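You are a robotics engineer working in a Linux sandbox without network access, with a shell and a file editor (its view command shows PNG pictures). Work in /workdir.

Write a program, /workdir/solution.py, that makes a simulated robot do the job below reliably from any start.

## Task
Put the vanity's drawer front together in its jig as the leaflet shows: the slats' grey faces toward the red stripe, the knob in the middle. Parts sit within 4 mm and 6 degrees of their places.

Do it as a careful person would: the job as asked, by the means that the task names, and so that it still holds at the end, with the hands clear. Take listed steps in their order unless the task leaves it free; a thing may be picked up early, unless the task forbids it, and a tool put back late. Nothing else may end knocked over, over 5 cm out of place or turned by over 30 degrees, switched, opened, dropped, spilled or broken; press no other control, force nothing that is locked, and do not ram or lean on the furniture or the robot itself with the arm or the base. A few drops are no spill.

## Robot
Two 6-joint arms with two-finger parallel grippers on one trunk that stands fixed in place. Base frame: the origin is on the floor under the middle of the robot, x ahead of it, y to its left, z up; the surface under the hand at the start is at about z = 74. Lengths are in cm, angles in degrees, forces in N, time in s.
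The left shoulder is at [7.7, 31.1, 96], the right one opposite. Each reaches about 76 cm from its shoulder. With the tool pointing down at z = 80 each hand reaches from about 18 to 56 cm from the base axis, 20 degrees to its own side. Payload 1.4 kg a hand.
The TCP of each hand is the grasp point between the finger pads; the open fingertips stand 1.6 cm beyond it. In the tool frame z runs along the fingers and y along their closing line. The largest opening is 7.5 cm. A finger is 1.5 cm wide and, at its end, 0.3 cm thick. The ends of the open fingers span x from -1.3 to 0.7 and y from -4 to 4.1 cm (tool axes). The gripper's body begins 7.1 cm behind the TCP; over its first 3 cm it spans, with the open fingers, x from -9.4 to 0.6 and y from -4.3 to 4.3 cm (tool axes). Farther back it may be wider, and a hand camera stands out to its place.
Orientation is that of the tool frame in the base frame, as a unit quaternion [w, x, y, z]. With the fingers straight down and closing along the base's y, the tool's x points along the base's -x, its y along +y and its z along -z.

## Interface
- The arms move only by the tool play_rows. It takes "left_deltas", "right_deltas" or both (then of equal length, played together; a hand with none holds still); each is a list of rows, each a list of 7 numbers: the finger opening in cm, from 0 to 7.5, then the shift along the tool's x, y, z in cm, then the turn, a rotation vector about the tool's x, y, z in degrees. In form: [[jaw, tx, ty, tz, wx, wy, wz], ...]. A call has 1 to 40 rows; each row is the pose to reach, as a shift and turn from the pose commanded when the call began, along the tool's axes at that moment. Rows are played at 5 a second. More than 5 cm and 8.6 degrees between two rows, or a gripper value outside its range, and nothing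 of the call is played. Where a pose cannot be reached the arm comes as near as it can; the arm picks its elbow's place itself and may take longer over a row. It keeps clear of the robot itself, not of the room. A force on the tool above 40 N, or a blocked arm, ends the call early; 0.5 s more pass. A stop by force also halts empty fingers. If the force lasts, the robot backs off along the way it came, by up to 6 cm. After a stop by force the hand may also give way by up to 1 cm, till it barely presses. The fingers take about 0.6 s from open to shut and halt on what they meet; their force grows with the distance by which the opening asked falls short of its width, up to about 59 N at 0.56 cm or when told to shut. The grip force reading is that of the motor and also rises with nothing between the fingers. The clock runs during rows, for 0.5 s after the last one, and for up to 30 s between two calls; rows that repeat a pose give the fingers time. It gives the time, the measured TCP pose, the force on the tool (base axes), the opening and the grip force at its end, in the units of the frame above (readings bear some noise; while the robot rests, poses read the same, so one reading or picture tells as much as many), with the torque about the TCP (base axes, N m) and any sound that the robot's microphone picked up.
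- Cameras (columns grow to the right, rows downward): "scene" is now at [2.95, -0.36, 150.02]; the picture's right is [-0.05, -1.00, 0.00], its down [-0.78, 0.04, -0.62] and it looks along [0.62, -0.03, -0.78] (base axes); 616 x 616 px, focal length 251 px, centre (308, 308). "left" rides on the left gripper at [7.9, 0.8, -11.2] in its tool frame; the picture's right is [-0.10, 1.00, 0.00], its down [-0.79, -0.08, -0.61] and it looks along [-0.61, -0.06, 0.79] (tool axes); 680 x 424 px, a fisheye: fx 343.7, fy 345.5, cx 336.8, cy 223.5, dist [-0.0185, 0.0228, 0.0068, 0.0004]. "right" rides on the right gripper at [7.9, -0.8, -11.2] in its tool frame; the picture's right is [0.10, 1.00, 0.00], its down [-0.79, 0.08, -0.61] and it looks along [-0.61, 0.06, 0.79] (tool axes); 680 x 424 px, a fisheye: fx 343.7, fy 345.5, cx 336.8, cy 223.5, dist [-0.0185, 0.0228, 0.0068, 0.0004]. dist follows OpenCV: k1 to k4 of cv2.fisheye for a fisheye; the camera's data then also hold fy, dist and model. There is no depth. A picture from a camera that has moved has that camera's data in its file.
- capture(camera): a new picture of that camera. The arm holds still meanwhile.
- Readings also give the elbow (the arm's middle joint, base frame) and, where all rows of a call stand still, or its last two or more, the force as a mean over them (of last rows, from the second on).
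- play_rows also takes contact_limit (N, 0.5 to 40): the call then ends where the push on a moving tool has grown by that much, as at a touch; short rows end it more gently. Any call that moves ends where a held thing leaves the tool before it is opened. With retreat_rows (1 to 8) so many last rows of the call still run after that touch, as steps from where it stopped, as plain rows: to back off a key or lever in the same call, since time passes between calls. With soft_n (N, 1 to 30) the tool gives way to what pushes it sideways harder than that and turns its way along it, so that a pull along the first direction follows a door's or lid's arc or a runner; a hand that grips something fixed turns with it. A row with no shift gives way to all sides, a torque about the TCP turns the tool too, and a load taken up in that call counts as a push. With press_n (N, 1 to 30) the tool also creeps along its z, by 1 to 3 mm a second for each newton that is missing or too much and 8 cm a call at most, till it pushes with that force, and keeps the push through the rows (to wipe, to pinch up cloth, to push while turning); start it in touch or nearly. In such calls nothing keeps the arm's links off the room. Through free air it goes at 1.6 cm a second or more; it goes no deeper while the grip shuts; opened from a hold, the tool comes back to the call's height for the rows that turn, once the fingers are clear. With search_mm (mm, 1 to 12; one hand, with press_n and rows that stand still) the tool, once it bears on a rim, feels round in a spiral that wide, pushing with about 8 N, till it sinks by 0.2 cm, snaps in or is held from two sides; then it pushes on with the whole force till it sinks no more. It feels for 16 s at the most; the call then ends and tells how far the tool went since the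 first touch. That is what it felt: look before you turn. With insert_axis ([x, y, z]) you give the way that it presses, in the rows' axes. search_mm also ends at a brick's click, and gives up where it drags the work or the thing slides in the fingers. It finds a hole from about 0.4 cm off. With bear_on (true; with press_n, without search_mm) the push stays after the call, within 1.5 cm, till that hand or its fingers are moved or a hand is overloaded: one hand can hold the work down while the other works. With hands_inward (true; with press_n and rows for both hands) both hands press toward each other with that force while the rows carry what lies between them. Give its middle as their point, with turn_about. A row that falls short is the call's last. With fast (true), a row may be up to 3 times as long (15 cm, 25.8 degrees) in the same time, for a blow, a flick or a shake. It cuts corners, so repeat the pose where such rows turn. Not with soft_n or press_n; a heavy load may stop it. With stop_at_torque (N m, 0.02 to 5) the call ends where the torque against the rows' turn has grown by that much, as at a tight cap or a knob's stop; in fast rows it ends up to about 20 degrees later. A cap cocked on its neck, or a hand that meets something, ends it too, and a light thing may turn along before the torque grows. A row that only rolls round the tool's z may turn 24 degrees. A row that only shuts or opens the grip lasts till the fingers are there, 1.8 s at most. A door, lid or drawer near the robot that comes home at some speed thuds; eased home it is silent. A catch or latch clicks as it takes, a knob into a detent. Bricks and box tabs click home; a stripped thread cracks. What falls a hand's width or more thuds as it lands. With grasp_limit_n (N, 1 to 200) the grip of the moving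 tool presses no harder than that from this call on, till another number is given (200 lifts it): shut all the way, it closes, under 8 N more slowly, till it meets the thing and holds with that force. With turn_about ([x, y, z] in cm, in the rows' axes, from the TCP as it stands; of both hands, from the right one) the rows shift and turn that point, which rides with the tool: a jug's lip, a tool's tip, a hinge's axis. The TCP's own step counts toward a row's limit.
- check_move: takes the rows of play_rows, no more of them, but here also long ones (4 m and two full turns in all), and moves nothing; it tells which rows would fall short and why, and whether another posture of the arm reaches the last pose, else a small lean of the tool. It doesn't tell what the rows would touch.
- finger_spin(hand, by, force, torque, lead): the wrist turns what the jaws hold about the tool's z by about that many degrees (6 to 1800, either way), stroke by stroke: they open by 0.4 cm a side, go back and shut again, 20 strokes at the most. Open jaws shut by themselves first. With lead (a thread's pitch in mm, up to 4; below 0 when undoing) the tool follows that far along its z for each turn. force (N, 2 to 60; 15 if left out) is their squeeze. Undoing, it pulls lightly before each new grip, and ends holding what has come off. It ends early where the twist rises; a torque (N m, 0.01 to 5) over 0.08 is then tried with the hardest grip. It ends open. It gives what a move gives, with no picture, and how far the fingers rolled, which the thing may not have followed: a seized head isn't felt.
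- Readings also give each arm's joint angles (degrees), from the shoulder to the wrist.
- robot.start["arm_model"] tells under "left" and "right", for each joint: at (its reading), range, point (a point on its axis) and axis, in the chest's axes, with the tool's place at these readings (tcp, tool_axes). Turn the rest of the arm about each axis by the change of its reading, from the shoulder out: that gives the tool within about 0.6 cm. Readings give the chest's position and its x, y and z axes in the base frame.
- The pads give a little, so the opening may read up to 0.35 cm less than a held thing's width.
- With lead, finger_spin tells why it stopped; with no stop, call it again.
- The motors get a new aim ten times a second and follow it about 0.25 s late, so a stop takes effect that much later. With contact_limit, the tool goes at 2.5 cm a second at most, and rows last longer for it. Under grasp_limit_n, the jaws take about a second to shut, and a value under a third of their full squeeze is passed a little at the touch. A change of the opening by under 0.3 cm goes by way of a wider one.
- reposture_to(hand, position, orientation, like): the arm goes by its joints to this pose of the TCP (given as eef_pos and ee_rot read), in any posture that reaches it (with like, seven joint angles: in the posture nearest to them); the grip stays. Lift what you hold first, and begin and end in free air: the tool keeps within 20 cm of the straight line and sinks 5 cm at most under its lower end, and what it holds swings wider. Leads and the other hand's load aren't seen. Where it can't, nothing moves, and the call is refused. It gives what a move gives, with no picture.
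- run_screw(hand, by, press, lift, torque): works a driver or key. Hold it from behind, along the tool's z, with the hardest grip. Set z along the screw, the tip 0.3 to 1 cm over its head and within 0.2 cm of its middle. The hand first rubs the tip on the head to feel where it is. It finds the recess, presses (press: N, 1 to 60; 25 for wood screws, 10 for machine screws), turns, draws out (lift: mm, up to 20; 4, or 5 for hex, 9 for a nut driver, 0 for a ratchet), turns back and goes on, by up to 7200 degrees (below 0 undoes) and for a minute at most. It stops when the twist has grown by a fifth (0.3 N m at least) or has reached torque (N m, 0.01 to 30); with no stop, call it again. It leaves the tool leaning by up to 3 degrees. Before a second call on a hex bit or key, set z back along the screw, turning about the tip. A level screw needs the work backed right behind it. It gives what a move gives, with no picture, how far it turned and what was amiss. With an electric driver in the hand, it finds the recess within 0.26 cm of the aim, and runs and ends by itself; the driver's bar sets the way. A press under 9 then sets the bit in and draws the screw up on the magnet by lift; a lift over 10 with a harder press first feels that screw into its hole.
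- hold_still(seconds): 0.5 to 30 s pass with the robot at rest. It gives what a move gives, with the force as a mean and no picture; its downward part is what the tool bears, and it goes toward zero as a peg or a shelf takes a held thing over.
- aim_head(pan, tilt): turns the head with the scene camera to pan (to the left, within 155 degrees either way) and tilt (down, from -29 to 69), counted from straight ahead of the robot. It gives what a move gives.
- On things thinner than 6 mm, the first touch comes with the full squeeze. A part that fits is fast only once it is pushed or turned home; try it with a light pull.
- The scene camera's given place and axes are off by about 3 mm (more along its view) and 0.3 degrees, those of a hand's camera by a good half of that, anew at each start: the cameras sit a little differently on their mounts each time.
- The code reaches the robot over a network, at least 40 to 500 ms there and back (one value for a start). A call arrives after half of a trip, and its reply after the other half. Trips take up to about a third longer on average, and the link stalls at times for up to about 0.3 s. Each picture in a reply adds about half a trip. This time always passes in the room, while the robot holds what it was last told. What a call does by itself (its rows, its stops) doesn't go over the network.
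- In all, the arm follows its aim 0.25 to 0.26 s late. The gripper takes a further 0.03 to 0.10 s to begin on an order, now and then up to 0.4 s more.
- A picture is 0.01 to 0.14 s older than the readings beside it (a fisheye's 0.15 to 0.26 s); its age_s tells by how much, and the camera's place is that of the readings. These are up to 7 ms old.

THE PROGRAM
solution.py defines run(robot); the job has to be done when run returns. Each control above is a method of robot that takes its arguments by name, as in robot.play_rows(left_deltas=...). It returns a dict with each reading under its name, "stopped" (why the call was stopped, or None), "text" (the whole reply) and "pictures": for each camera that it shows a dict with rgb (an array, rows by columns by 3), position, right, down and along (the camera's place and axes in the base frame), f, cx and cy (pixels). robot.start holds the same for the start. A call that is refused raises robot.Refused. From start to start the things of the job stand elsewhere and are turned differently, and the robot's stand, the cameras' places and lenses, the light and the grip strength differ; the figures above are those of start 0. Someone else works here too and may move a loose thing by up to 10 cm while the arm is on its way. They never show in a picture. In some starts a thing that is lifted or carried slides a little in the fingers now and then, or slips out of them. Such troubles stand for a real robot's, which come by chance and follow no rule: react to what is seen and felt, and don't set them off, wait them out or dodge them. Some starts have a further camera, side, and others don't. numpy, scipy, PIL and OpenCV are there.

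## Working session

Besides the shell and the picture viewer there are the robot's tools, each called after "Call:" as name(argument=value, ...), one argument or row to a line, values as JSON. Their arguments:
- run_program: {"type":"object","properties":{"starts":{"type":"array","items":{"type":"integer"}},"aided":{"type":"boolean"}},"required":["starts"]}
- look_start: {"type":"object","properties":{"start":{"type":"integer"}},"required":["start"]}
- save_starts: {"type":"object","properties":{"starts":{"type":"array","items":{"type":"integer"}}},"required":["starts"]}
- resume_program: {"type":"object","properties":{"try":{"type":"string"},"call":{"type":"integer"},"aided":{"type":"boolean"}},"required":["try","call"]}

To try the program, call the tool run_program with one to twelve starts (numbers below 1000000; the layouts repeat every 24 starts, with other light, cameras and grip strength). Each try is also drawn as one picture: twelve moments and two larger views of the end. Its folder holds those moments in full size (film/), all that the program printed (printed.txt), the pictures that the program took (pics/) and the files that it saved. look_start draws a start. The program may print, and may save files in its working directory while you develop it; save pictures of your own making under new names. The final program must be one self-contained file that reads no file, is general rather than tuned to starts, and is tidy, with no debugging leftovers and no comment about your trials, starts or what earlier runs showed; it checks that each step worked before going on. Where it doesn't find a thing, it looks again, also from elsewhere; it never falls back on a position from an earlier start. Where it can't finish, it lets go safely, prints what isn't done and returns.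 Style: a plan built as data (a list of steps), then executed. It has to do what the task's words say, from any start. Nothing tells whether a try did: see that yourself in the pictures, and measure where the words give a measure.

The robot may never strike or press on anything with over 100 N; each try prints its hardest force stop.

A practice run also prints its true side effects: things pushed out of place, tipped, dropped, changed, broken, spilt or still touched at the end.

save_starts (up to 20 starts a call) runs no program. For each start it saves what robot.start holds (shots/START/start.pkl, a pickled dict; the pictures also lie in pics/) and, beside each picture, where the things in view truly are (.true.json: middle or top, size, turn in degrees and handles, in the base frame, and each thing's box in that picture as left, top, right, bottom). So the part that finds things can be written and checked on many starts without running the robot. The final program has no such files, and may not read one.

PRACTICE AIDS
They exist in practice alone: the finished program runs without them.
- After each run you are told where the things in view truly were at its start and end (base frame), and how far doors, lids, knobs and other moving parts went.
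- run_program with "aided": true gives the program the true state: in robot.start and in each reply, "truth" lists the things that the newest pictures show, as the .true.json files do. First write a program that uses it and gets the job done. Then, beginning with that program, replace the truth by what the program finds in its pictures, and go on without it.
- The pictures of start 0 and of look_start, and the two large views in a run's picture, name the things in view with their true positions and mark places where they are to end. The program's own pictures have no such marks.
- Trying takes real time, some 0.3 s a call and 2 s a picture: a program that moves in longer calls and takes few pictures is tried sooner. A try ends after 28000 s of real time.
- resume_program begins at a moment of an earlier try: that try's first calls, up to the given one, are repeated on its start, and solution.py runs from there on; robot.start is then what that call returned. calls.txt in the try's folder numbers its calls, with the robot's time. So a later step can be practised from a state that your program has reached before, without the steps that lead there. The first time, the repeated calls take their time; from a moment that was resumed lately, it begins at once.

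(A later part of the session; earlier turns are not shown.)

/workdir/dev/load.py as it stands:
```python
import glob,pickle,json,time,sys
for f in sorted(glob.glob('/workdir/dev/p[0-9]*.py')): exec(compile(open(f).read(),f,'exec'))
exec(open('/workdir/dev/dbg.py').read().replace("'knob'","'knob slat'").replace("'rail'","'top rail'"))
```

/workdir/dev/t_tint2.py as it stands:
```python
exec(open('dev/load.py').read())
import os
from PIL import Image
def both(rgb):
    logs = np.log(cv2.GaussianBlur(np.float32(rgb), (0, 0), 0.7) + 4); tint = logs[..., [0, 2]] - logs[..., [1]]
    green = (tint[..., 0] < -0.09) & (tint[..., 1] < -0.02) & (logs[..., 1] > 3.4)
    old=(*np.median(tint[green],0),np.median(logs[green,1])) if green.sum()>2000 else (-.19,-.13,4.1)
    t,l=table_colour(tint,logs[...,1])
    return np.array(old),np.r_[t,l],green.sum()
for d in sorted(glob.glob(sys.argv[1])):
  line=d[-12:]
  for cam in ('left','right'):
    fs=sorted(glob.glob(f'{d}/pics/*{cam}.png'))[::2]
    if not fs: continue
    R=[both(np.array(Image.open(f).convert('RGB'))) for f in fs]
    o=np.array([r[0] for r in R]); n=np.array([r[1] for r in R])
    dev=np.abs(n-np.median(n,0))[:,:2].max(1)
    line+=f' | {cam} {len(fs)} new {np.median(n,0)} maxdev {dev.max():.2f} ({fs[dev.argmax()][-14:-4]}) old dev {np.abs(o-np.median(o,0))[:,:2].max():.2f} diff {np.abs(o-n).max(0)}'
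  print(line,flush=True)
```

```bash
cd /workdir; python3 dev/t_tint2.py 'runs/036_*' 2>&1 | cut -c1-400; ls runs/036_start1117 | head -80; ls runs/036_start1117/pics | wc -l; cat dev/x_knob.py; cat dev/x_log.py
```

```text
36_start1017 | left 20 new [-0.24 -0.06  4.23] maxdev 0.01 (s/222_left) old dev 0.01 diff [0.   0.   0.01] | right 19 new [-0.24 -0.07  4.17] maxdev 0.02 (/253_right) old dev 0.01 diff [0.02 0.01 0.12]
36_start1034 | left 20 new [-0.27 -0.08  4.28] maxdev 0.03 (s/222_left) old dev 0.03 diff [0.   0.   0.01] | right 20 new [-0.22 -0.09  4.2 ] maxdev 0.03 (/250_right) old dev 0.02 diff [0.02 0.02 0.14]
36_start1087 | left 21 new [-0.27 -0.11  4.42] maxdev 0.02 (s/226_left) old dev 0.02 diff [0.01 0.   0.09] | right 21 new [-0.2  -0.14  4.17] maxdev 0.04 (/244_right) old dev 0.04 diff [0.   0.   0.01]
36_start1117 | left 27 new [-0.34 -0.06  4.35] maxdev 0.22 (s/236_left) old dev 0.17 diff [0.07 0.01 0.29] | right 25 new [-0.16 -0.15  4.3 ] maxdev 0.04 (/314_right) old dev 0.04 diff [0.   0.   0.01]
calls.txt
film
film.png
fit_005a.jpg
fit_006a.jpg
fit_007a.jpg
fit_008a.jpg
fit_009a.jpg
fit_010a.jpg
fit_011a.jpg
fit_012a.jpg
fit_013a.jpg
fit_014a.jpg
fit_015a.jpg
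fit_016a.jpg
fit_017a.jpg
fit_018a.jpg
fit_019a.jpg
fit_020a.jpg
fit_021a.jpg
fit_022a.jpg
fit_022b.jpg
fit_023a.jpg
fit_023b.jpg
fit_024a.jpg
fit_024b.jpg
fit_025a.jpg
fit_025b.jpg
fit_026a.jpg
fit_027a.jpg
fit_028a.jpg
fit_029a.jpg
fit_030a.jpg
fit_031a.jpg
fit_032a.jpg
fit_032b.jpg
fit_033a.jpg
fit_033b.jpg
fit_034a.jpg
fit_034b.jpg
fit_035a.jpg
fit_035b.jpg
fit_036a.jpg
fit_037a.jpg
fit_038a.jpg
fit_039a.jpg
fit_040a.jpg
fit_041a.jpg
fit_042a.jpg
fit_042b.jpg
fit_043a.jpg
fit_043b.jpg
fit_044a.jpg
fit_044b.jpg
fit_045a.jpg
fit_045b.jpg
fit_046a.jpg
fit_047a.jpg
fit_048a.jpg
fit_049a.jpg
fit_050a.jpg
fit_051a.jpg
fit_052a.jpg
fit_052b.jpg
fit_053a.jpg
fit_053b.jpg
fit_054a.jpg
fit_054b.jpg
fit_055a.jpg
fit_055b.jpg
fit_056a.jpg
fit_057a.jpg
fit_058a.jpg
fit_059a.jpg
fit_060a.jpg
fit_061a.jpg
fit_062a.jpg
fit_062b.jpg
fit_063a.jpg
fit_063b.jpg
214


# ---- dump the views of every held-part fit of the knob slat and the rail
_rh=Job.refit_held
def _rh2(self,arm,views,scale=1.0):
    global DUMP
    DUMP=arm.held.name in('knob slat',)
    try: return _rh(self,arm,views,scale)
    finally: DUMP=False
Job.refit_held=_rh2


# ---- development hooks
import pickle, time, sys, traceback
np.set_printoptions(precision=2,suppress=True,linewidth=220)
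_LOG=open('log.txt','w',buffering=1);_N=[0];_JOB=[None];_T0=time.time();_QUIET=[0]
def _log(*a): print(*a,file=_LOG)
def _overlay(view,things,fitted,scale=1.5,gain=1.3):
    im=cv2.resize(np.clip(view.rgb*gain,0,255).astype(np.uint8),None,fx=scale,fy=scale,interpolation=cv2.INTER_CUBIC)
    e=Edges(view,things,fitted or things,3)
    ok=((np.abs(e.shift)<1.6)&(e.strength>.1)).any(1)
    for m,n,o in zip(e.middle,e.normal,ok):
        t=np.array([-n[1],n[0]])*(2.0 if view.dist is not None else 1)
        a=((m-t+.5)*scale-.5)*16;b=((m+t+.5)*scale-.5)*16
        cv2.line(im,tuple(int(x) for x in a),tuple(int(x) for x in b),(0,255,255) if o else (255,0,255),1,cv2.LINE_AA,4)
    if view.dist is not None: im=im[::-1,::-1]
    return np.ascontiguousarray(im[...,::-1])
def _report(tag,views,things,before,fitted,s):
    _N[0]+=1;job=_JOB[0]
    _log(f'  fit#{_N[0]} {tag}',' '.join(f'{t.name}:{v:.2f}' for t,v in s.items() if t in fitted and v))
    for t in before:
        extra=''
        if t.shape and job and job.jig and t is not job.jig and (t.parent is job.jig or t.parent in [a.camera for a in job.arms.values()]): extra=f' in jig {twist(job.in_jig(t))}'
        elif t.shape: extra=f' at {twist(t.world)}'
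        _log('     ',t.name or 'tool',twist(inv(before[t])@t.local),extra)
    for k,v in enumerate(views):
        if v.dist is not None: cv2.imwrite(f'fit_{_N[0]:03d}{"abc"[k]}.jpg',_overlay(v,things,fitted),[1,85])
_fit=fit
def fit(views,things,free,fitted,radii,priors=None):
    before={t:t.local.copy() for t in free}
    s=_fit(views,things,free,fitted,radii,priors)
    if not _QUIET[0]: _report(f'r{radii[0]}',views,things,before,fitted,s)
    return s
_best=best_fit;_EV=[]
def best_fit(views,things,thing,guesses,prior=None):
    before={thing:guesses[0][0].copy()};_QUIET[0]=1;_EV.clear()
    if DUMP: _dump('best',views,things,index=things.index(thing),guesses=[(g[0] if thing.parent is None else thing.parent.world@g[0],)+tuple(g[1:]) for g in guesses])
    try: s=_best(views,things,thing,guesses,prior)
    finally: _QUIET[0]=0
    _report(f'best {np.round(_EV).astype(int)}',views,things,before,[thing],{thing:s})
    return s
_play=Arm.play
def _play2(self,path,**o):
    r=None;job=_JOB[0]
    try: _play(self,path,**o)
    except Trouble as t: r=t
    want=self.chain.forward(path[-1])[0]
    held=f' held {twist(job.in_jig(self.held))}' if self.held else ''
    _log(f' {self.side} {sys._getframe(1).f_code.co_name}<{sys._getframe(2).f_code.co_name} n{len(path)} t{self.reply["t"]} at {self.tool.world[:3,3]} err {self.tool.world[:3,3]-want[:3,3]} F{self.read("wrist_force")} w{self.read("width")}{held}',r or '')
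    if r or 'short' in self.reply['text'] or 'sound' in self.reply['text']: _log('   TEXT',[l for l in self.reply['text'].splitlines() if not l.startswith(('left_','right_','chest','head','t:'))])
    if r: raise r
Arm.play=_play2
_view=Bench.view
def _view2(self,camera,*a):
    cap=self.robot.capture
    class R:
        def capture(s,**k):
            r=cap(**k)
            tr=r.get('truth')
            if tr:
                tr=tr if isinstance(tr,list) else tr.get('things',tr)
                _log('   truth',' | '.join(f"{t['name'].split()[0][:2]}{t['name'].split()[-1][:3]} {t['centre']} y{t['yaw']+90:.0f} t{t['tilt']}" for t in tr if 'centre' in t and t['name']!='leaflet' and (t['centre'][2]>80.5 or t['tilt']>4)))
            return r
    robot,self.robot=self.robot,R()
    try: return _view(self,camera,*a)
    finally: self.robot=robot
Bench.view=_view2
def _wrap(name):
    f=getattr(Job,name)
    def g(self,*a,**k):
        _JOB[0]=self
        _log(f'== {name}',[x[:3] if isinstance(x,Step) else x for x in a if isinstance(x,(str,Step,float))],f'{time.time()-_T0:.0f}s')
        try: return f(self,*a,**k)
        except Trouble as t: _log('!! TROUBLE in',name,t);raise
    setattr(Job,name,g)
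for _n in ('has_swung','drag_clear','recover','withdraw','survey','calibrate','do','inspect','take','release','check','enter','seat','nudge','back_off','put_back','measure','find_fallen','pick_up','hand_over','approach'):
    if hasattr(Job,_n): _wrap(_n)
_KEYS={id(v):k for k,v in SHAPES.items()}
def _key(shape): return _KEYS.get(id(shape)) or round(2*(shape.corners[-1][:,1].min()+.08),1)
_vinit=View.__init__
def _vinit2(self,picture,*a):
    _vinit(self,picture,*a); self.pic=picture
View.__init__=_vinit2
def _dump(name,views,things,**more):
    d=dict(things=[(_key(t.shape),t.world) for t in things],**more,
      views=[dict(pic={**v.pic,'rgb':cv2.imencode('.png',np.asarray(v.pic['rgb']))[1]},cam=v.camera.world,blinds=[(_key(t.shape),t.world) for t in v.blinds],earlier=cv2.imencode('.png',np.asarray(_JOB[0].overview.pic['rgb']))[1] if v.dist is None else None) for v in views])
    pickle.dump(d,open(f'state_{_N[0]+1:03d}_{name}.pkl','wb'))
_evid=evidence
def evidence(*a):
    r=_evid(*a);_EV.append(r);return r
_cov=covered
def covered(view,things,thing):
    r=_cov(view,things,thing)
    if r<0.93: _log('      covered',thing.name,round(float(r),2))
    return r
_sf=search_fallen
def search_fallen(views,things,shape,spot,radius,apart):
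    _dump('head' if len(views)==1 else 'fallen',views,things,kind=_key(shape),spot=spot,radius=radius,apart=apart)
    r=_sf(views,things,shape,spot,radius,apart)
    for p in r[:3]: _log('      likely',twist(p))
    return r
_tk=Job.take
def _tk2(self,arm,part,hold,*a):
    _log('   hold',arm.side,twist(hold.hand),hold.width,hold.spare,'proper' if hold.turn is not None else 'rough','tool z',(part.world@hold.hand)[:3,2]);return _tk(self,arm,part,hold,*a)
Job.take=_tk2
DUMP=False
```

```bash
cd /workdir; cat dev/p1_geom.py dev/p1b_shapes.py dev/p3_find.py
```

```text
"""Puts the vanity's drawer front together in its jig.

PLAN, at the end of this file, lists the parts in the leaflet's order, and run() carries it out.

Things are found by fitting their shapes to the edges and colours in the pictures. The same fits tell each arm how
far its hand truly is from where its joints read. One hand picks a part and feels it into its groove while the
cameras of both hands measure it against the jig; then a look from the front checks all that the jig holds.
A step that goes wrong raises Trouble and is taken up again from where it stands: a part that has moved or fallen
is sought anew, and passed from hand to hand if it cannot be picked up as it has to go in.
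"""

import copy
import functools
import itertools
from collections import namedtuple

import cv2
import numpy as np
from scipy.linalg import block_diag
from scipy.spatial import ConvexHull
from scipy.spatial.transform import Rotation

# ---------------------------------------------------------------- poses
# A pose is a 4 x 4 matrix. Lengths are in cm and angles in degrees. A twist is
# a shift and a rotation vector, both along the axes of the pose that it moves.

UP = np.array([0, 0, 1.0])


def rot(vector):
    return cv2.Rodrigues(np.radians(np.asarray(vector, float)))[0]


def rotvec(matrix):
    return Rotation.from_matrix(matrix[:3, :3]).as_rotvec(degrees=True)


def pose(shift=(0, 0, 0), turn=(0, 0, 0)):
    out = np.eye(4)
    out[:3, :3], out[:3, 3] = rot(turn), shift
    return out


def inv(a):
    out = np.eye(4)
    out[:3, :3], out[:3, 3] = a[:3, :3].T, -a[:3, :3].T @ a[:3, 3]
    return out


def twist(a):
    return np.r_[a[:3, 3], rotvec(a)]


def untwist(numbers):
    return pose(numbers[:3], numbers[3:])


def shifted(place, by):
    return pose(by) @ place


def apply(a, points):
    return np.asarray(points, float) @ a[:3, :3].T + a[:3, 3]


def apply_each(poses, points):
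    return points @ poses[:, :3, :3].transpose(0, 2, 1) + poses[:, None, :3, 3]


def unit(v):
    return v / np.maximum(np.linalg.norm(v, axis=-1, keepdims=True), 1e-9)


def angle_about(axis, a, b):
    """The turn about an axis that takes the direction a toward b."""
    return np.degrees(np.arctan2(np.cross(a, b) @ axis, (a * b).sum(-1) - (a @ axis) * (b @ axis)))


def corner(a, b, opposite):
    """The angle between the sides a and b of a triangle, or NaN if there is no such triangle."""
    with np.errstate(invalid="ignore"):
        return np.degrees(np.arccos((a ** 2 + b ** 2 - opposite ** 2) / (2 * a * b)))


def tool_pose(point, heading=0.0, pitch=0.0):
    """Fingers down, the camera facing along heading, then leant forward by pitch."""
    return pose(point, (0, 0, heading)) @ pose(turn=(0, 180 - pitch, 0))


# ---------------------------------------------------------------- shapes
# Every thing has x across it (its front is at -x), y along it and z up.

TABLE, WOOD, RED, GREY, SHADED, DARK, BACKDROP, METAL, HAND = range(9)


class Shape:
    """Convex pieces, with their edges cut into short segments."""

    def __init__(self, pieces, step=1.3):
        self.corners = [np.asarray(points, float) for points, _ in pieces]
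        planes, paints, ends, normals, self.first = [], [], [], [], []
        for points, (_, paint) in zip(self.corners, pieces):
            hull = ConvexHull(points).equations
            faces = hull[np.unique(hull.round(5) + 0.0, axis=0, return_index=True)[1]]
            self.first.append(len(planes))
            planes += list(faces)
            paints += [paint(face[:3]) if callable(paint) else paint for face in faces]
            on_face = np.abs(points @ faces[:, :3].T + faces[:, 3]) < 1e-4
            for i, j in itertools.combinations(range(len(points)), 2):
                shared = np.flatnonzero(on_face[i] & on_face[j])
                length = np.linalg.norm(points[i] - points[j])
                if len(shared) == 2 and length > 0.38 and paints[-1] < METAL:
                    cuts = np.linspace(points[i], points[j], max(round(length / step), 3 if length > 2.5 else 1) + 1)
                    ends += list(zip(cuts[:-1], cuts[1:]))
                    normals += [faces[shared, :3]] * (len(cuts) - 1)
        self.planes, self.paints = np.array(planes), np.array(paints)
        self.ends, self.normals = np.reshape(ends, (-1, 2, 3)), np.reshape(normals, (-1, 2, 3))
        self.points = np.vstack(self.corners)
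        self.low, self.high = self.points.min(0), self.points.max(0)

    def cast(self, origin, rays):
        """How far each ray runs before it meets the shape, and the face that it meets."""
        reach, face = np.full(len(rays), np.inf), np.zeros(len(rays), int)
        with np.errstate(divide="ignore", invalid="ignore"):
            slabs = (np.array([self.low, self.high])[:, None] - origin) / rays
            near = np.flatnonzero(slabs.min(0).max(1) <= slabs.max(0).min(1))
            slope = rays[near] @ self.planes[:, :3].T
            run = -(self.planes[:, :3] @ origin + self.planes[:, 3]) / slope
        entering, leaving = np.where(slope < 0, run, -np.inf), np.where(slope >= 0, run, np.inf)
        for a, b in zip(self.first, self.first[1:] + [len(self.planes)]):
            enter = entering[:, a:b].max(1)
            hit = (enter < leaving[:, a:b].min(1)) & (enter > 0) & (enter < reach[near])
            reach[near[hit]] = enter[hit]
            face[near[hit]] = a + entering[hit, a:b].argmax(1)
        return reach, face

    def clearance(self, points):
        """About how far each point is from the shape; below 0 inside it."""
        return np.maximum.reduceat(points @ self.planes[:, :3].T + self.planes[:, 3], self.first, axis=1).min(1)

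    def skin(self, count):
        """Up to so many points strewn evenly over the surface, and the face of each."""
        dice = np.random.default_rng(0)
        triangles = np.vstack([points[ConvexHull(points).simplices] for points in self.corners])
        areas = np.linalg.norm(np.cross(triangles[:, 1] - triangles[:, 0], triangles[:, 2] - triangles[:, 0]), axis=1)
        chosen = np.searchsorted(np.cumsum(areas), (np.arange(count) + 0.5) / count * areas.sum())
        points = np.einsum("nk,nkd->nd", dice.dirichlet((1, 1, 1), count), triangles[chosen])
        points = points[self.clearance(points) > -1e-4]
        return points, np.abs(points @ self.planes[:, :3].T + self.planes[:, 3]).argmin(1)


def box(xs, ys, zs):
    return np.array(list(itertools.product(xs, ys, zs)), float)


def bevelled(thickness, width, height, bevel):
    half = np.array([thickness, width, height]) / 2
    return np.vstack([box(*[(-h, h) for h in half - bevel * (1 - axis)]) for axis in np.eye(3)])


def rings(*sections):
    """Points of a round piece about the x axis; each section is (x, radius)."""
    angles = np.arange(10) * np.pi / 5
    return np.array([(x, radius * np.cos(a), radius * np.sin(a)) for x, radius in sections for a in angles])


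HEIGHT, SLAT_WIDTH, RAIL_HEIGHT = 9.8, 3.2, 4.5
STRIP_FLOOR, RAIL_TOP, GROOVE_FLOOR = 1.2, 5.93, 4.03


def one_face(direction, paint, others):
    """Paints the side of a piece that faces this way otherwise than the rest."""
    return lambda normal: paint if normal @ direction > 0.5 else others


def jig_pieces():
    """The jig with the bottom rail in it: base, stripe, groove floor, cleats, walls, ends, webs and tabs."""
    base, top = 1.43, RAIL_TOP
    pieces = [(box((-4, 4.05), (-12.5, 12.5), (0, base)), WOOD),
              (box((-3.78, -2.93), (-11, 11), (base, base + 0.02)), RED),
              (box((-0.42, 0.42), (-11.46, 11.46), (base, GROOVE_FLOOR)), DARK)]
    for s in (-1, 1):
        pieces += [(box((s * 1.04, s * 2.87), (-11, 11), (base, 3.19)), WOOD),
                   (box((s * 0.42, s * 1.02), (-11.9, 11.9), (base, top)), one_face((-s, 0, 0), DARK, GREY)),
                   (box((-0.42, 0.42), (s * 11.46, s * 11.9), (base, top)), one_face((0, -s, 0), DARK, GREY)),
                   (box((-0.42, 0.42), (s * 8.12, s * 8.57), (base, top)), one_face((0, 0, 1), GREY, DARK)),
                   (box((-1.2, 1.2), (s * 12.5, s * 15), (0, 0.3)), METAL)]
    return pieces


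@functools.lru_cache(None)
def hand_shape(opening):
    """The gripper's body, its camera and its fingers, all with some margin, in the tool's axes."""
    pieces = [box((-9.4, 1.2), (-5.5, 5.5), (-19, -6.8)), box((6, 11), (-2.8, 2.8), (-14.7, -9.6))]
    sections = [(1.6, -0.7, 0.9, 0.35), (-1.75, -3.9, 1.05, 0.8), (-3.5, -5.7, 1.1, 1.5), (-7.3, -5.7, 1.2, 2.7)]
    for side in (-1, 1):
        slices = [box((near, far), side * (opening / 2 + np.array([-0.08, thick])), (z,))
                  for z, near, far, thick in sections]
        pieces += [np.vstack(pair) for pair in zip(slices, slices[1:])]
    return Shape([(points, HAND) for points in pieces])


@functools.lru_cache(None)
def hand_points(opening):
    return np.vstack([hand_shape(opening).points, hand_shape(opening).skin(1500)[0]])


def board(front):
    return bevelled(0.8, SLAT_WIDTH, HEIGHT, 0.16), one_face((1, 0, 0), WOOD, front)


SHAPES = {
    "jig": Shape(jig_pieces()),
    "strip": Shape([(box((-3.5, 3.5), (-12.5, 12.5), (0, STRIP_FLOOR)), WOOD)]
                   + [(box((s * 0.45, s * 2.0), (-12.5, 12.5), (STRIP_FLOOR, 2.6)), WOOD) for s in (-1, 1)]),
    "slat": Shape([board(GREY)]),
    "knob slat": Shape([board(SHADED), (rings((-0.4, 1.0), (-1.9, 0.7)), METAL),
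                        (rings((-1.8, 0.9), (-2.1, 1.55), (-2.6, 1.6), (-3.25, 0.8)), METAL)]),
    "stile": Shape([(box((-1, 1), (-1.9, 1.9), (-3, 3)), GREY), (bevelled(0.84, 2.86, HEIGHT, 0.16), WOOD)]),
    "top rail": Shape([(box((-1, 1), (-11.9, 11.9), (-RAIL_HEIGHT / 2, RAIL_HEIGHT / 2)), GREY),
                       (box((-0.42, 0.42), (-11.46, 11.46), (-RAIL_HEIGHT / 2 - 0.02, -RAIL_HEIGHT / 2)), DARK)]),
}


# ---------------------------------------------------------------- finding things


def marks(*rows):
    """Points that show a material, or with a weight below 0 don't: each row is (material, weight, xs, ys, zs)."""
    groups = [(box(xs, ys, zs), paint, weight) for paint, weight, xs, ys, zs in rows]
    return (np.vstack([g[0] for g in groups]), np.concatenate([[g[1]] * len(g[0]) for g in groups]),
            np.concatenate([[g[2] / len(g[0])] * len(g[0]) for g in groups]) / sum(abs(g[2]) for g in groups))


ALONG = np.linspace(-1, 1, 9)
MARKS = {
    "jig": marks((RED, 3, [-3.35], 10 * ALONG, [1.45]), (GREY, 1, [-1], 11 * ALONG, [4.8]),
                 (WOOD, 1, [-2], 10 * ALONG, [3.2]), (TABLE, 1, [-6], 11 * ALONG, [0])),
    "strip": marks((WOOD, 3, [-2.9], 11.7 * ALONG, [1.2]), (WOOD, 3, [-1.3], 11.7 * ALONG, [2.6]),
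                   (TABLE, 2, [-5], 11 * ALONG, [0]), (TABLE, 1, [-2.5], [-14.2, 14.2], [0.6])),
    "top rail": marks((GREY, 3, [0.2], 11 * ALONG, [2.25]), (GREY, 3, [-1], 11 * ALONG, [0]),
                      (TABLE, 2, [-2.4], 11 * ALONG, [-2.25]), (TABLE, 2, [2.4], 11 * ALONG, [2.25]),
                      (TABLE, 1, [0], [-14, 14], [1])),
    "slat": marks((GREY, 3, [-0.4], [-1.2, 0, 1.2], [1.6, 3, 4.3]), (GREY, 1, [-0.4], [-1.25, 1.25], [-2, -0.5]),
                  (GREY, -2, [0], [-2.6, 2.6], [-2, 0, 2, 4])),
    "stile": marks((GREY, 3, [-1], [-1.5, 0, 1.5], [-1.8, 0.5, 2.4]), (WOOD, 2, [-0.4], [-1, 0, 1], [3.7, 4.4]),
                   (GREY, -2, [0], [-3.1, 3.1], [-2, 0, 2])),
}
REST_HEIGHT = {"jig": 0, "strip": 0, "top rail": RAIL_HEIGHT / 2}
ON_TABLE = np.array([1, 1, 0, 0, 0, 4.0])


def likeness(view, template, places):
    """How well each of these poses (n x 4 x 4) puts the marks on their materials, from 0 to 1."""
    points, paints, weights = template
    pixels = view.pixels(apply_each(places, points))
    column, row = np.moveaxis(np.clip(pixels.round().astype(int), 0, view.size - 1), -1, 0)
    odds = view.odds[row, column, paints]
    odds = np.where(view.inside(pixels, 0), np.where(weights < 0, 1 - odds, odds), 0.3)
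    return np.exp(np.log(0.1 + 0.9 * odds) @ np.abs(weights))


def spread_over(centre, xs, ys, headings):
    turns = np.array([pose(turn=(0, 0, h)) for h in headings])
    places = np.repeat(turns[None], len(xs) * len(ys), 0)
    places[..., :3, 3] = box(xs, ys, [0])[:, None]
    return centre @ places.reshape(-1, 4, 4)


def search_table(view, kind, count, avoid):
    """The best places for this kind of thing anywhere on the table, with their likeness."""
    template = MARKS[kind]
    cells = box(np.arange(18, 74, 0.7), np.arange(-TABLE_Y, TABLE_Y, 1.5), [TABLE_Z + REST_HEIGHT[kind]])
    key = (template[0][4:5], template[1][4:5], np.ones(1))
    places = np.array([pose(turn=(0, 0, h)) for h in range(-85, 90, 5)])
    seeds = np.repeat(np.eye(4)[None], len(cells), 0)
    seeds[:, :3, 3] = cells
    places = np.concatenate([seeds[likeness(view, key, seeds @ turn) > 0.3] @ turn for turn in places])
    score, found, taken = likeness(view, template, places), [], list(avoid)
    for _ in range(count):
        for other in taken:
            score[(np.abs(apply(inv(other), places[:, :3, 3])[:, :2]) < (5, 16)).all(1)] = 0
        if not score.any():
            break
        near = spread_over(places[score.argmax()], 0.7 * ALONG, 1.6 * ALONG, 4 * ALONG)
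        fine = likeness(view, template, near)
        found.append((near[fine.argmax()], fine.max()))
        taken.append(found[-1][0])
    return found


def search_near(view, thing):
    """The likeliest place for a thing on the table that may have been moved a little."""
    place = thing.world
    for xs, ys, headings in ((np.arange(-12, 12.1, 0.6), np.arange(-12, 12.1, 1.5), np.arange(-24, 25, 4)),
                             (0.6 * ALONG, 1.6 * ALONG, 3 * ALONG)):
        places = spread_over(place, xs, ys, headings)
        place = places[likeness(view, MARKS[thing.name], places).argmax()]
    return place


def search_strip(view, strip):
    """The parts that seem to stand in a strip."""
    places = spread_over(pose((0, 0, STRIP_FLOOR + HEIGHT / 2)), [0], np.arange(-11.6, 11.7, 0.1), [0])
    kinds, parts = ("slat", "stile"), []
    score = np.array([likeness(view, MARKS[kind], strip.world @ places) for kind in kinds])
    score = cv2.blur(score, (5, 1))
    while score.max() > 0.5:
        kind, index = np.unravel_index(score.argmax(), score.shape)
        part = Thing(SHAPES[kinds[kind]], places[index], strip, kinds[kind])
        if part.name == "slat" and roughness(view, part) > 0.12:
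            part.name, part.shape = "knob slat", SHAPES["knob slat"]
        parts.append(part)
        score[:, max(index - 30, 0):index + 31] = 0
    return parts


def roughness(view, slat):
    """How uneven the brightness is round the middle of a slat's face; a shiny knob makes it very uneven."""
    points = box([-0.4], np.linspace(-0.9, 0.9, 12), np.linspace(-1.6, 1.2, 16))
    level = sample(view.level[..., None], view.pixels(apply(slat.world, points))[None])[0, :, 0]
    return np.std(level - points @ np.linalg.lstsq(points, level, rcond=None)[0])


def gain_maps(view, things):
    """For every second pixel: how far the known things are, and how much each material would add to them."""
    odds = view.odds[::2, ::2]
    rows, columns = np.indices(odds.shape[:2])
    reach, paint, _, _ = view.cast(2 * np.c_[columns.ravel(), rows.ravel()], things)
    paint = paint.reshape(rows.shape)
    explained = odds[rows, columns, np.where(paint == GREY, SHADED, np.minimum(paint, BACKDROP))]
    explained = np.maximum(cv2.dilate(explained, np.ones((2, 2)))[..., None], view.earlier_odds[::2, ::2])
    return reach.reshape(rows.shape), np.log((0.1 + odds) / (0.1 + explained)) * (paint < METAL)[..., None]


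def search_fallen(views, things, shape, spot, radius, apart):
    """Poses near a spot in which a shape may lie, flat or propped: the likeliest first, and so far apart."""
    dice, maps = np.random.default_rng(0), [gain_maps(view, things) for view in views]
    points, faces = shape.skin(160)
    points, faces = points[shape.paints[faces] < METAL], faces[shape.paints[faces] < METAL]
    paints = np.where(shape.paints[faces] == SHADED, GREY, shape.paints[faces])

    def lay(spots, turns):
        """Poses from rotations and from spots: x, y and the height of the lowest point over the table."""
        places = np.tile(np.eye(4), (len(spots), 1, 1))
        places[:, :3, :3], places[:, :2, 3] = turns.as_matrix(), spots[:, :2]
        places[:, 2, 3] = TABLE_Z + spots[:, 2] - (places[:, 2, :3] @ shape.points.T).min(1)
        return places

    def merit(spots, turns):
        places, away = lay(spots, turns), np.linalg.norm(spots[:, :2] - spot[:2], axis=1) / radius
        where, normals = apply_each(places, points), shape.planes[faces, :3] @ places[:, :3, :3].transpose(0, 2, 1)
        gaps = np.min([np.maximum(np.abs(apply(inv(thing.world), places[:, :3, 3])) - thing.shape.high, 0)[:, :2].max(1)
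                       for thing in things], axis=0)
        afloat = (spots[:, 2] > 0.6) & (gaps > 2)
        total = -0.3 * spots[:, 2] - 8 * away ** 2 - 1e3 * ((away > 1) | afloat)
        for view, (reach, gain) in zip(views, maps):
            pixels, sight = view.pixels(where), view.camera.world[:3, 3] - where
            column, row = np.moveaxis(np.clip(pixels / 2 + 0.5, 0, view.size // 2 - 1).astype(int), -1, 0)
            shown = view.inside(pixels, 0) & (np.linalg.norm(sight, axis=-1) < reach[row, column])
            total += (gain[row, column, paints] * shown * np.maximum((unit(sight) * normals).sum(-1), 0)).sum(1)
        return total

    def jolts(count, spread):
        return dice.standard_normal((count, 3)) * spread * (dice.random((count, 1)) < 0.6)

    count, kept, brood = 30000, 120, 10
    spots = np.c_[spot[:2] + dice.uniform(-radius, radius, (count, 2)), np.maximum(jolts(count, 3)[:, 0], 0)]
    turns = (Rotation.from_rotvec(dice.uniform(-np.pi, np.pi, (count, 1)) * UP)
             * Rotation.from_rotvec(jolts(count, 0.3)) * Rotation.create_group("O")[dice.integers(24, size=count)])
    score = np.concatenate([merit(spots[i:i + 2000], turns[i:i + 2000]) for i in range(0, count, 2000)])
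    best = np.argsort(-score)[:kept]
    for spread in np.geomspace(1.2, 0.15, 30):
        parents = np.repeat(best, brood)
        stir = spread * (np.arange(len(parents)) % brood > 0)[:, None]
        spots = np.maximum(spots[parents] + jolts(len(parents), stir), (-np.inf, -np.inf, 0))
        turns = Rotation.from_rotvec(jolts(len(parents), 0.2 * stir)) * turns[parents]
        score = merit(spots, turns)
        best = score.reshape(kept, brood).argmax(1) + brood * np.arange(kept)
    found, best = [], best[score[best] > 10]
    for place in lay(spots, turns)[best[np.argsort(-score[best])]]:
        if all(np.linalg.norm((place - other)[:3, 3]) > apart for other in found):
            found.append(place)
    return found


def laid_flat(shape, place):
    """The poses near this one in which the shape lies flat on the table, each with a spread that keeps it so."""
    up = place[2, :3]
    for axis in (np.eye(3) * np.sign(up))[np.abs(up) > 0.45]:
        hinge = unit(np.cross(axis, up))
        flat = place @ pose(turn=hinge * angle_about(hinge, axis, up))
        yield (shifted(flat, (0, 0, TABLE_Z - apply(flat, shape.points)[:, 2].min())),
               block_diag(flat[:3, :3].T, flat[:3, :3].T) * (0.6, 0.6, 0.08, 0.6, 0.6, 5))
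```

```bash
cd /workdir; cat dev/p4_arm.py dev/p5_holds.py
```

```text
# ---------------------------------------------------------------- arms

FULLY_OPEN = 7.5
SIDES = {"left": 1, "right": -1}
BODY_X, BODY_Z = 14.0, 100.0  # the front and the top of the beam that carries the arms


class Trouble(Exception):
    """A step did not go as it should; the text says what was seen or felt."""


class Chain:
    """The six joints of an arm."""

    USED = [0, 1, 3, 4, 5, 6]
    MARGINS = np.array([6, 6, 24, 6, 6, 6])

    def __init__(self, model, chest):
        self.zero, (self.low, self.high) = np.array(model["at"])[self.USED], np.array(model["range"])[self.USED].T
        self.points = apply(chest, np.array(model["point"])[self.USED])
        self.axes = unit(np.array(model["axis"])[self.USED] @ chest[:3, :3].T)
        self.home = chest @ pose(model["tcp"], rotvec(np.transpose(model["tool_axes"])))

    def adjusted(self, offsets, mount, tool):
        """This chain with offsets in its joints' readings, and with its mount and its tool moved by these twists."""
        other, shoulder = copy.copy(self), pose(self.points[0])
        moved = shoulder @ untwist(mount) @ inv(shoulder)
        other.zero, other.home = self.zero - offsets, moved @ self.home @ untwist(tool)
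        other.points, other.axes = apply(moved, self.points), self.axes @ moved[:3, :3].T
        return other

    def forward(self, joints):
        """The tool's pose, and its twist in base axes for one degree of each joint."""
        carried, points, axes = np.eye(4), np.empty((6, 3)), np.empty((6, 3))
        for index, (point, axis, angle) in enumerate(zip(self.points, self.axes, joints - self.zero)):
            points[index], axes[index] = apply(carried, point), carried[:3, :3] @ axis
            turn = pose(turn=axis * angle)
            turn[:3, 3] = point - turn[:3, :3] @ point
            carried = carried @ turn
        tool = carried @ self.home
        return tool, np.c_[np.radians(np.cross(axes, tool[:3, 3] - points)), axes].T

    def estimate(self, goals):
        """Joint angles for each pose, or NaN: the base turns, three joints pitch, the wrist yaws and rolls."""
        (base, shoulder, elbow, wrist, _, roller), (upright, level, _, _, yawing, rolling) = self.points, self.axes
        moves = goals @ inv(self.home)
        hub = roller + rolling * ((self.points[4] - roller) @ rolling)
        to_hub = apply_each(moves, hub[None])[:, 0] - base
        swing = angle_about(upright, hub - base, to_hub)
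        unswung = Rotation.from_rotvec(np.outer(-swing, upright), degrees=True).as_matrix()
        turns = unswung @ moves[:, :3, :3]
        pitch = angle_about(level, rolling, turns @ rolling)
        pitched = Rotation.from_rotvec(np.outer(pitch, level), degrees=True).as_matrix()
        turns = pitched.transpose(0, 2, 1) @ turns
        yaw, roll = angle_about(yawing, rolling, turns @ rolling), angle_about(rolling, yawing @ turns, yawing)
        to_wrist = base + np.einsum("nij,nj->ni", unswung, to_hub) + pitched @ (wrist - hub) - shoulder
        upper, lower, span = np.linalg.norm([elbow - shoulder, wrist - elbow, wrist - shoulder], axis=1)
        spans = np.linalg.norm(to_wrist, axis=1)
        bend = corner(upper, lower, span) - corner(upper, lower, spans)
        lift = angle_about(level, wrist - shoulder, to_wrist) + corner(upper, span, lower) - corner(upper, spans, lower)
        joints = self.zero + np.c_[swing, lift, bend, pitch - lift - bend, yaw, roll]
        middle = (self.low + self.high) / 2
        return (joints - middle + 180) % 360 - 180 + middle

    def slack(self, joints):
        """How many margins these joint angles keep from their limits."""
        return np.nan_to_num(np.minimum((joints - self.low) / self.MARGINS, (self.high - joints) / 6).min(-1), nan=-9)

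    def solve(self, goal, margin):
        """Joint angles that put the tool just at the goal and keep this share of the margins, or None."""
        joints = self.estimate(goal[None])[0]
        for _ in range(2):
            if self.slack(joints) < margin:
                return None
            tool, slopes = self.forward(joints)
            error = np.r_[goal[:3, 3] - tool[:3, 3], rotvec(goal[:3, :3] @ tool[:3, :3].T)]
            joints = joints + np.linalg.solve(slopes.T @ slopes + 1e-4 * np.eye(6), slopes.T @ error)
        return joints


class Arm:
    """Moves a hand to true poses. A Kalman filter learns from pictures how the arm differs from its model."""

    ERRORS = np.array([[0.6, 0.8, 0.8, 2.2, 1.5, 1.0],  # spreads of: the joints' offsets,
                       [0.9, 0.5, 0.4, 0.25, 0.7, 0.25],  # the twist of the mount,
                       [0.2, 0.2, 0.3, 0.25, 0.4, 0.4],  # that of the tool,
                       [0.07, 0.07, 0.07, 0.16, 0.16, 0.16],  # a remainder that changes with the posture,
                       [0.14, 0.14, 0.14, 0.15, 0.15, 0.15]])  # and the twist of the camera on the hand
    REMAINDER = slice(18, 24)
    SHAKE = np.array([0.36, 0.68, -0.65, 0.68, 0.58, 0.5])  # turns that free the joints of their friction
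    FADING = np.array([1, -0.88, 0.76, -0.64, 0.52, -0.41, 0.31, -0.22, 0.14, -0.07, 0, 0])

    def __init__(self, robot, side):
        self.robot, self.side, self.sign, self.reply = robot, side, SIDES[side], robot.start
        chest = pose(robot.start["chest position"], rotvec(np.transpose(robot.start["chest axes"])))
        self.model = self.chain = Chain(robot.start["arm_model"][side], chest)
        self.command, self.opening, self.sag = self.read_pose(), FULLY_OPEN, np.zeros(6)
        self.errors, self.covariance = np.zeros(self.ERRORS.size), np.diag(self.ERRORS.ravel() ** 2)
        self.lens = inv(self.command) @ camera_pose(robot.start["pictures"][side])
        self.tool, self.held, self.hold, self.calibrated = Thing(local=self.command), None, None, False
        self.camera = Thing(local=self.lens, parent=self.tool)
        self.update(robot.start)
        self.aim = self.joints

    # ------------------------------------------------------------ knowing where the hand is

    def read(self, name):
        return self.reply[f"{self.side}_{name}"]

    def read_pose(self):
        return pose(self.read("eef_pos"), Rotation.from_quat(np.roll(self.read("ee_rot"), -1)).as_rotvec(degrees=True))

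    def update(self, reply):
        """Takes in new readings. The farther the hand has gone, the less of the remainder still holds."""
        self.reply = reply
        joints = self.model.solve(self.read_pose(), -2)
        self.joints = np.array(self.read("joint angles"))[Chain.USED] if joints is None else joints
        travel = twist(inv(self.tool.local) @ self.chain.forward(self.joints)[0]) * (1, 1, 1, 0.3, 0.3, 0.3)
        kept = np.ones(self.ERRORS.size)
        kept[self.REMAINDER] = np.exp(-0.15 - np.linalg.norm(travel) / 15)
        self.covariance = self.covariance * np.outer(kept, kept) + np.diag((1 - kept ** 2) * self.ERRORS.ravel() ** 2)
        self.believe(self.errors * kept)

    def with_errors(self, errors):
        """The chain, and the camera's pose on the hand, if the errors are these."""
        offsets, mount, tool, remainder, camera = errors.reshape(-1, 6)
        return self.model.adjusted(offsets, mount, tool + remainder), self.lens @ untwist(camera)

    def believe(self, errors):
        self.errors = errors
        self.chain, self.camera.local = self.with_errors(errors)
        self.tool.local = self.chain.forward(self.joints)[0]

    def slopes(self, measure):
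        """How a measure, taken of the tool's pose and the camera's on it, changes with each of the errors."""
        nudges = 0.01 * np.eye(len(self.errors) + 1, len(self.errors))
        values = np.array([measure(chain.forward(self.joints)[0], camera)
                           for chain, camera in map(self.with_errors, self.errors + nudges)])
        return (values[:-1] - values[-1]).T / 0.01

    def sight_slopes(self):
        here = self.chain.forward(self.joints)[0]
        return self.slopes(lambda tool, camera: twist(inv(here) @ tool @ camera @ inv(self.camera.local)))

    def doubt(self):
        """A root of the covariance of the tool's twist, as the camera would find it."""
        slopes = self.sight_slopes()
        return np.linalg.cholesky(slopes @ self.covariance @ slopes.T)

    def learn(self):
        """Takes the tool's pose, as a fit to a picture has left it, into the errors."""
        slopes = self.sight_slopes()
        prior = slopes @ self.covariance @ slopes.T
        gain = self.covariance @ slopes.T @ np.linalg.inv(prior)
        self.covariance = self.covariance - gain @ (prior - self.tool.covariance) @ gain.T
        self.believe(self.errors + gain @ twist(inv(self.chain.forward(self.joints)[0]) @ self.tool.local))

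    def centre_camera(self):
        """The held part lies midway between the fingers, which tells how the camera sits on the hand."""
        seen = (self.held.local @ self.hold.hand)[:3, 3]
        slopes = self.slopes(lambda _, camera: apply(camera, seen)[1])
        gain = self.covariance @ slopes / (slopes @ self.covariance @ slopes + 0.08 ** 2)
        self.covariance = self.covariance - np.outer(gain, slopes @ self.covariance)
        self.believe(self.errors - gain * np.clip(apply(self.camera.local, seen)[1], -0.4, 0.4))

    def hand(self):
        return Thing(hand_shape(round(max(self.read("width"), 0), 1)), parent=self.tool)

    def lowest(self, place):
        """How low the hand and its part come if the hand is in this pose."""
        return min(apply(place @ inv(self.tool.world) @ thing.world, thing.shape.points)[:, 2].min()
                   for thing in (self.hand(), self.held) if thing)

    # ------------------------------------------------------------ moving

    def aimed(self):
        return self.chain.forward(self.aim)[0]

    def play(self, path):
        """Plays rows of joint angles, cut finer where the steps are long; raises Trouble if a call is stopped."""
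        rows = []
        for before, after in zip([self.aim] + path, path):
            step = twist(inv(self.model.forward(before)[0]) @ self.model.forward(after)[0])
            count = int(max(np.linalg.norm(step[:3]) / 4.3, np.linalg.norm(step[3:]) / 7.3)) + 1
            rows += list(np.linspace(before, after, count + 1)[1:])
        for first in range(0, len(rows), 40):
            part = rows[first:first + 40]
            poses = [self.model.forward(joints + self.sag)[0] for joints in part]
            deltas = [[float(self.opening), *map(float, twist(inv(self.command) @ p))] for p in poses]
            try:
                self.update(self.robot.play_rows(**{f"{self.side}_deltas": deltas}))
            except self.robot.Refused as refusal:
                raise Trouble(f"a move of the {self.side} arm was refused: {refusal}") from None
            self.command, self.aim = poses[-1], part[-1]
            if self.reply["stopped"] or "short by" in self.reply["text"]:
                self.command, self.aim = self.read_pose(), self.joints - self.sag
                raise Trouble(f"the {self.side} arm was stopped: {self.reply['stopped'] or 'it fell short'}")

    def route(self, goals, speed):
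        """Joint rows along straight lines through the goals, or by the joints where a line is out of reach."""
        path, joints = [], self.aim
        for goal in goals:
            start, end = self.chain.forward(joints)[0], self.chain.solve(goal, 0.5)
            if end is None:
                raise Trouble(f"the {self.side} arm does not reach {goal[:3, 3].round()}")
            way = twist(inv(start) @ goal)
            count = int(max(np.linalg.norm(way[:3]) / speed, np.linalg.norm(way[3:]) / (1.6 * speed))) + 1
            shares = np.arange(1, count + 1) / count
            line = [joints]
            for share in 0.6 * shares + 0.2 * (1 - np.cos(np.pi * shares)):
                line.append(self.chain.solve(start @ untwist(way * share), 0.4))
                if line[-1] is None or np.abs(line[-1] - line[-2]).max() > 25:
                    line = list(np.linspace(joints, end, 2 * count + 1))
                    break
            path, joints = path + line[1:], line[-1]
        return path

    def slack(self, goals):
        """Above 1 where the joints keep their margins and the hand keeps off the robot's body."""
        x, _, z = np.moveaxis(apply_each(goals, hand_shape(FULLY_OPEN).points), -1, 0)
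        return np.minimum(self.chain.slack(self.chain.estimate(goals)), np.maximum(x - BODY_X, z - BODY_Z).min(1))

    def reaches(self, *goals):
        return self.slack(np.array(goals)).min() > 1

    def within_reach(self, goal, back=(-1, 0, 0)):
        """The goal, drawn back in this direction or leant forward as far as the joints need it."""
        choices = itertools.product(range(16), range(0, 41, 5))
        for length, lean in sorted(choices, key=lambda pair: pair[0] + pair[1] / 2):
            eased = pose(goal[:3, 3] + np.multiply(back, length), (0, -lean, 0)) @ shifted(goal, -goal[:3, 3])
            if self.chain.slack(self.chain.estimate(eased[None])[0]) > 1:
                return eased
        return goal

    def go(self, *goals, speed=3.2, settle=False):
        """A move through free air. To settle, a fading shake frees the joints of their friction."""
        path = self.route(goals, speed)
        self.play(path + list(path[-1] + np.outer(self.FADING if settle else [0], self.SHAKE)))
        if settle:
            lag = np.clip(self.aim - self.joints, -1.5, 1.5)
            self.sag += lag * (0.3 if np.abs(lag).max() < 0.7 else 0.8)

    def ease(self, *goals, speed=0.3, sway=(0, 0, 0), wag=0, linger=0):
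        """A slow move that may touch things. The joints tremble to stay free; the hand may sway, and wag about z."""
        path = self.route(goals, speed)
        path += [path[-1]] * linger
        swings = np.linalg.solve(self.chain.forward(path[-1])[1], np.transpose([[*sway, 0, 0, 0], [0] * 5 + [wag]]))
        rows = [joints + 1.1 * (-1) ** (len(path) - row) * self.SHAKE + swings @ np.sin(np.pi * row / np.r_[3, 4.5])
                for row, joints in enumerate(path)]
        self.play(rows + list(path[-1] + np.outer([0.85, -0.6, 0.4, -0.2, 0], self.SHAKE)))

    def grip(self, opening):
        self.opening = min(opening, FULLY_OPEN)
        self.play([self.aim] * 3)

    def hand_for(self, place):
        """The hand's pose that brings the held part to this place."""
        return place @ inv(self.camera.local @ self.held.local)


# ---------------------------------------------------------------- holds

# How a part is held to be placed: the grasp point on it, the right hand's heading, the choice of pitches, the width
# between the fingers, how far off the part may sit in them when firm and after a slide (spreads of a twist in the
# part's axes), and the turns that leave the part as it was.
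Grip = namedtuple("Grip", "point heading pitches width play slide turns")
EDGE_PITCHES = (27, 30, 33, 36, 39, 24, 42, 45, 48, 52, 21)
HALF_TURNS = AS_IT_IS, END_OVER_END, _, ABOUT_FACE = [pose(turn=turn) for turn in 180 * np.eye(4, 3, -1)]
GRIPS = {
    "stile": Grip((0, 0, 2.2), 0, EDGE_PITCHES, 3.8,
                  (0.15, 0.15, 0.15, 0.5, 1.2, 0.5), (0.6, 0.15, 1, 0.6, 6, 0.5), HALF_TURNS),
    "slat": Grip((0, 0, 4.1), 0, EDGE_PITCHES, 3.2,
                 (0.15, 0.15, 0.15, 0.5, 1.5, 0.6), (0.6, 0.15, 1, 0.6, 6, 0.6), (AS_IT_IS, END_OVER_END)),
    "knob slat": Grip((-2.45, 0, 0), 0, (52, 49, 55, 46), 3.0,
                      (0.12, 0.15, 0.12, 1, 1, 0.2), (0.4, 0.2, 0.8, 1.5, 7, 0.3), (AS_IT_IS, END_OVER_END)),
    "top rail": Grip((0, 0, 1.0), 90, (24, 18, 30), 2.0,
                     (0.1, 0.3, 0.15, 1, 0.5, 0.4), (0.1, 0.8, 1, 7, 0.5, 0.4), (AS_IT_IS, ABOUT_FACE)),
}
SPARE = 2.2  # how much wider than a part the fingers open, where there is room
HANDS_APART, PARTING = 0.8, 8  # in a hand-over: the least gap between the hands, and how far the empty one draws back
CARRY_Z = TABLE_Z + GROOVE_FLOOR + HEIGHT + 2  # what is carried stays above this

# A hold: the hand's pose in the part's axes, the width between the fingers, how much wider they open to come in,
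# and for a proper hold, one from which the part can be placed, the turn that makes it one of the GRIPS.
Hold = namedtuple("Hold", "hand width spare turn")


def proper_holds(arm, kind, goal):
    """The holds from which this arm can bring the part to the goal, the best first."""
    grip = GRIPS[kind]
    hands = [tool_pose(grip.point, -arm.sign * grip.heading, pitch) for pitch in grip.pitches]
    hands = [hand for hand in hands if arm.reaches(goal @ hand, shifted(goal @ hand, (0.7, -1.2 * arm.sign, 0.7)))]
    return [Hold(turn @ hand, grip.width, SPARE, turn) for turn in grip.turns for hand in hands]


def rough_holds(shape):
    """Ways to take a part off its middle with the fingertips, across its width or its thickness, the best first."""
    half, ranked = shape.corners[0].max(0), []
    thin, wide, long = np.eye(3)[np.argsort(half)]
    for (across, face), (a, b, c), lean, depth, spare in itertools.product(
            ((wide, thin), (thin, wide)), box(*[(1, -1)] * 3), (20, 10, 30, 0, -15, 45, -30, 60, 80),
            (1.8, 1.3, 1.0, 0.8, 0.65, 0.5, 0.35), (SPARE, 1.0)):
        ahead = -b * face * np.cos(np.radians(lean)) - c * long * np.sin(np.radians(lean))
        tip = c * long * min(half @ long - 1.1, 5.5) + b * face * (half @ face - depth)
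        hand = pose(tip - 1.6 * ahead)
        hand[:3, :3] = np.c_[np.cross(a * across, ahead), a * across, ahead]
        inward = hand[:3, 0] @ (c * long) < 0
        merit = min(depth, 1) - abs(lean - 25) / 150 - 0.15 * inward - 0.3 * (spare < SPARE) - 0.2 * (across is thin)
        ranked.append((merit, Hold(hand, 2 * half @ across, spare, None)))
    return [hold for _, hold in sorted(ranked, key=lambda pair: -pair[0])]


def drawn_back(hand, length):
    return hand @ pose((0, 0, -length))


def swept_by(hand, hold):
    """Points of the open hand as it comes in to this pose."""
    points = hand_points(round(min(hold.width + hold.spare, FULLY_OPEN), 1))
    return np.vstack([apply(drawn_back(hand, length), points) for length in (0, 2, 5)])


def leaves_room(hold, holds):
    """Whether a second hand could take one of these holds beside this one."""
    hand = Thing(hand_shape(round(hold.width, 1)), hold.hand)
    return any(hand.clearance(swept_by(other.hand, other)) > HANDS_APART for other in holds)


def meeting(giver, taker, holds):
    """The first of these holds that the taker can get on the giver's part, and a pose in the air for the part."""
    def comfort(arm, hands):
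        """Above 1 where the arm can be and draw back; more with much slack and with its camera looking down."""
        lowest = apply_each(hands, hand_shape(FULLY_OPEN).points)[..., 2].min(1)
        slack = np.min([arm.slack(hands), arm.slack(drawn_back(hands, PARTING)), lowest - CARRY_Z + 1], axis=0)
        return np.where(slack > 1, np.minimum(slack, 3) + 1 - (hands @ arm.lens)[:, 2, 2], 0)

    given, dice = inv(giver.held.world) @ giver.tool.world, np.random.default_rng(0)
    places = np.tile(np.eye(4), (40000, 1, 1))
    places[:, :3, :3] = Rotation.from_quat(dice.standard_normal((len(places), 4))).as_matrix()
    places[:, :3, 3] = dice.uniform((32, -8, CARRY_Z + 6), (50, 8, CARRY_Z + 20), (len(places), 3))
    giving = comfort(giver, places @ given)
    places, giving = places[giving > 1], giving[giving > 1]
    for hold in holds:
        if leaves_room(giver.hold._replace(hand=given), [hold]):
            both = np.minimum(giving, comfort(taker, places @ hold.hand))
            if both.max() > 1.5:
                return hold, places[both.argmax()]
    raise Trouble(f"the {giver.held.name} cannot be passed to the {taker.side} hand")
```

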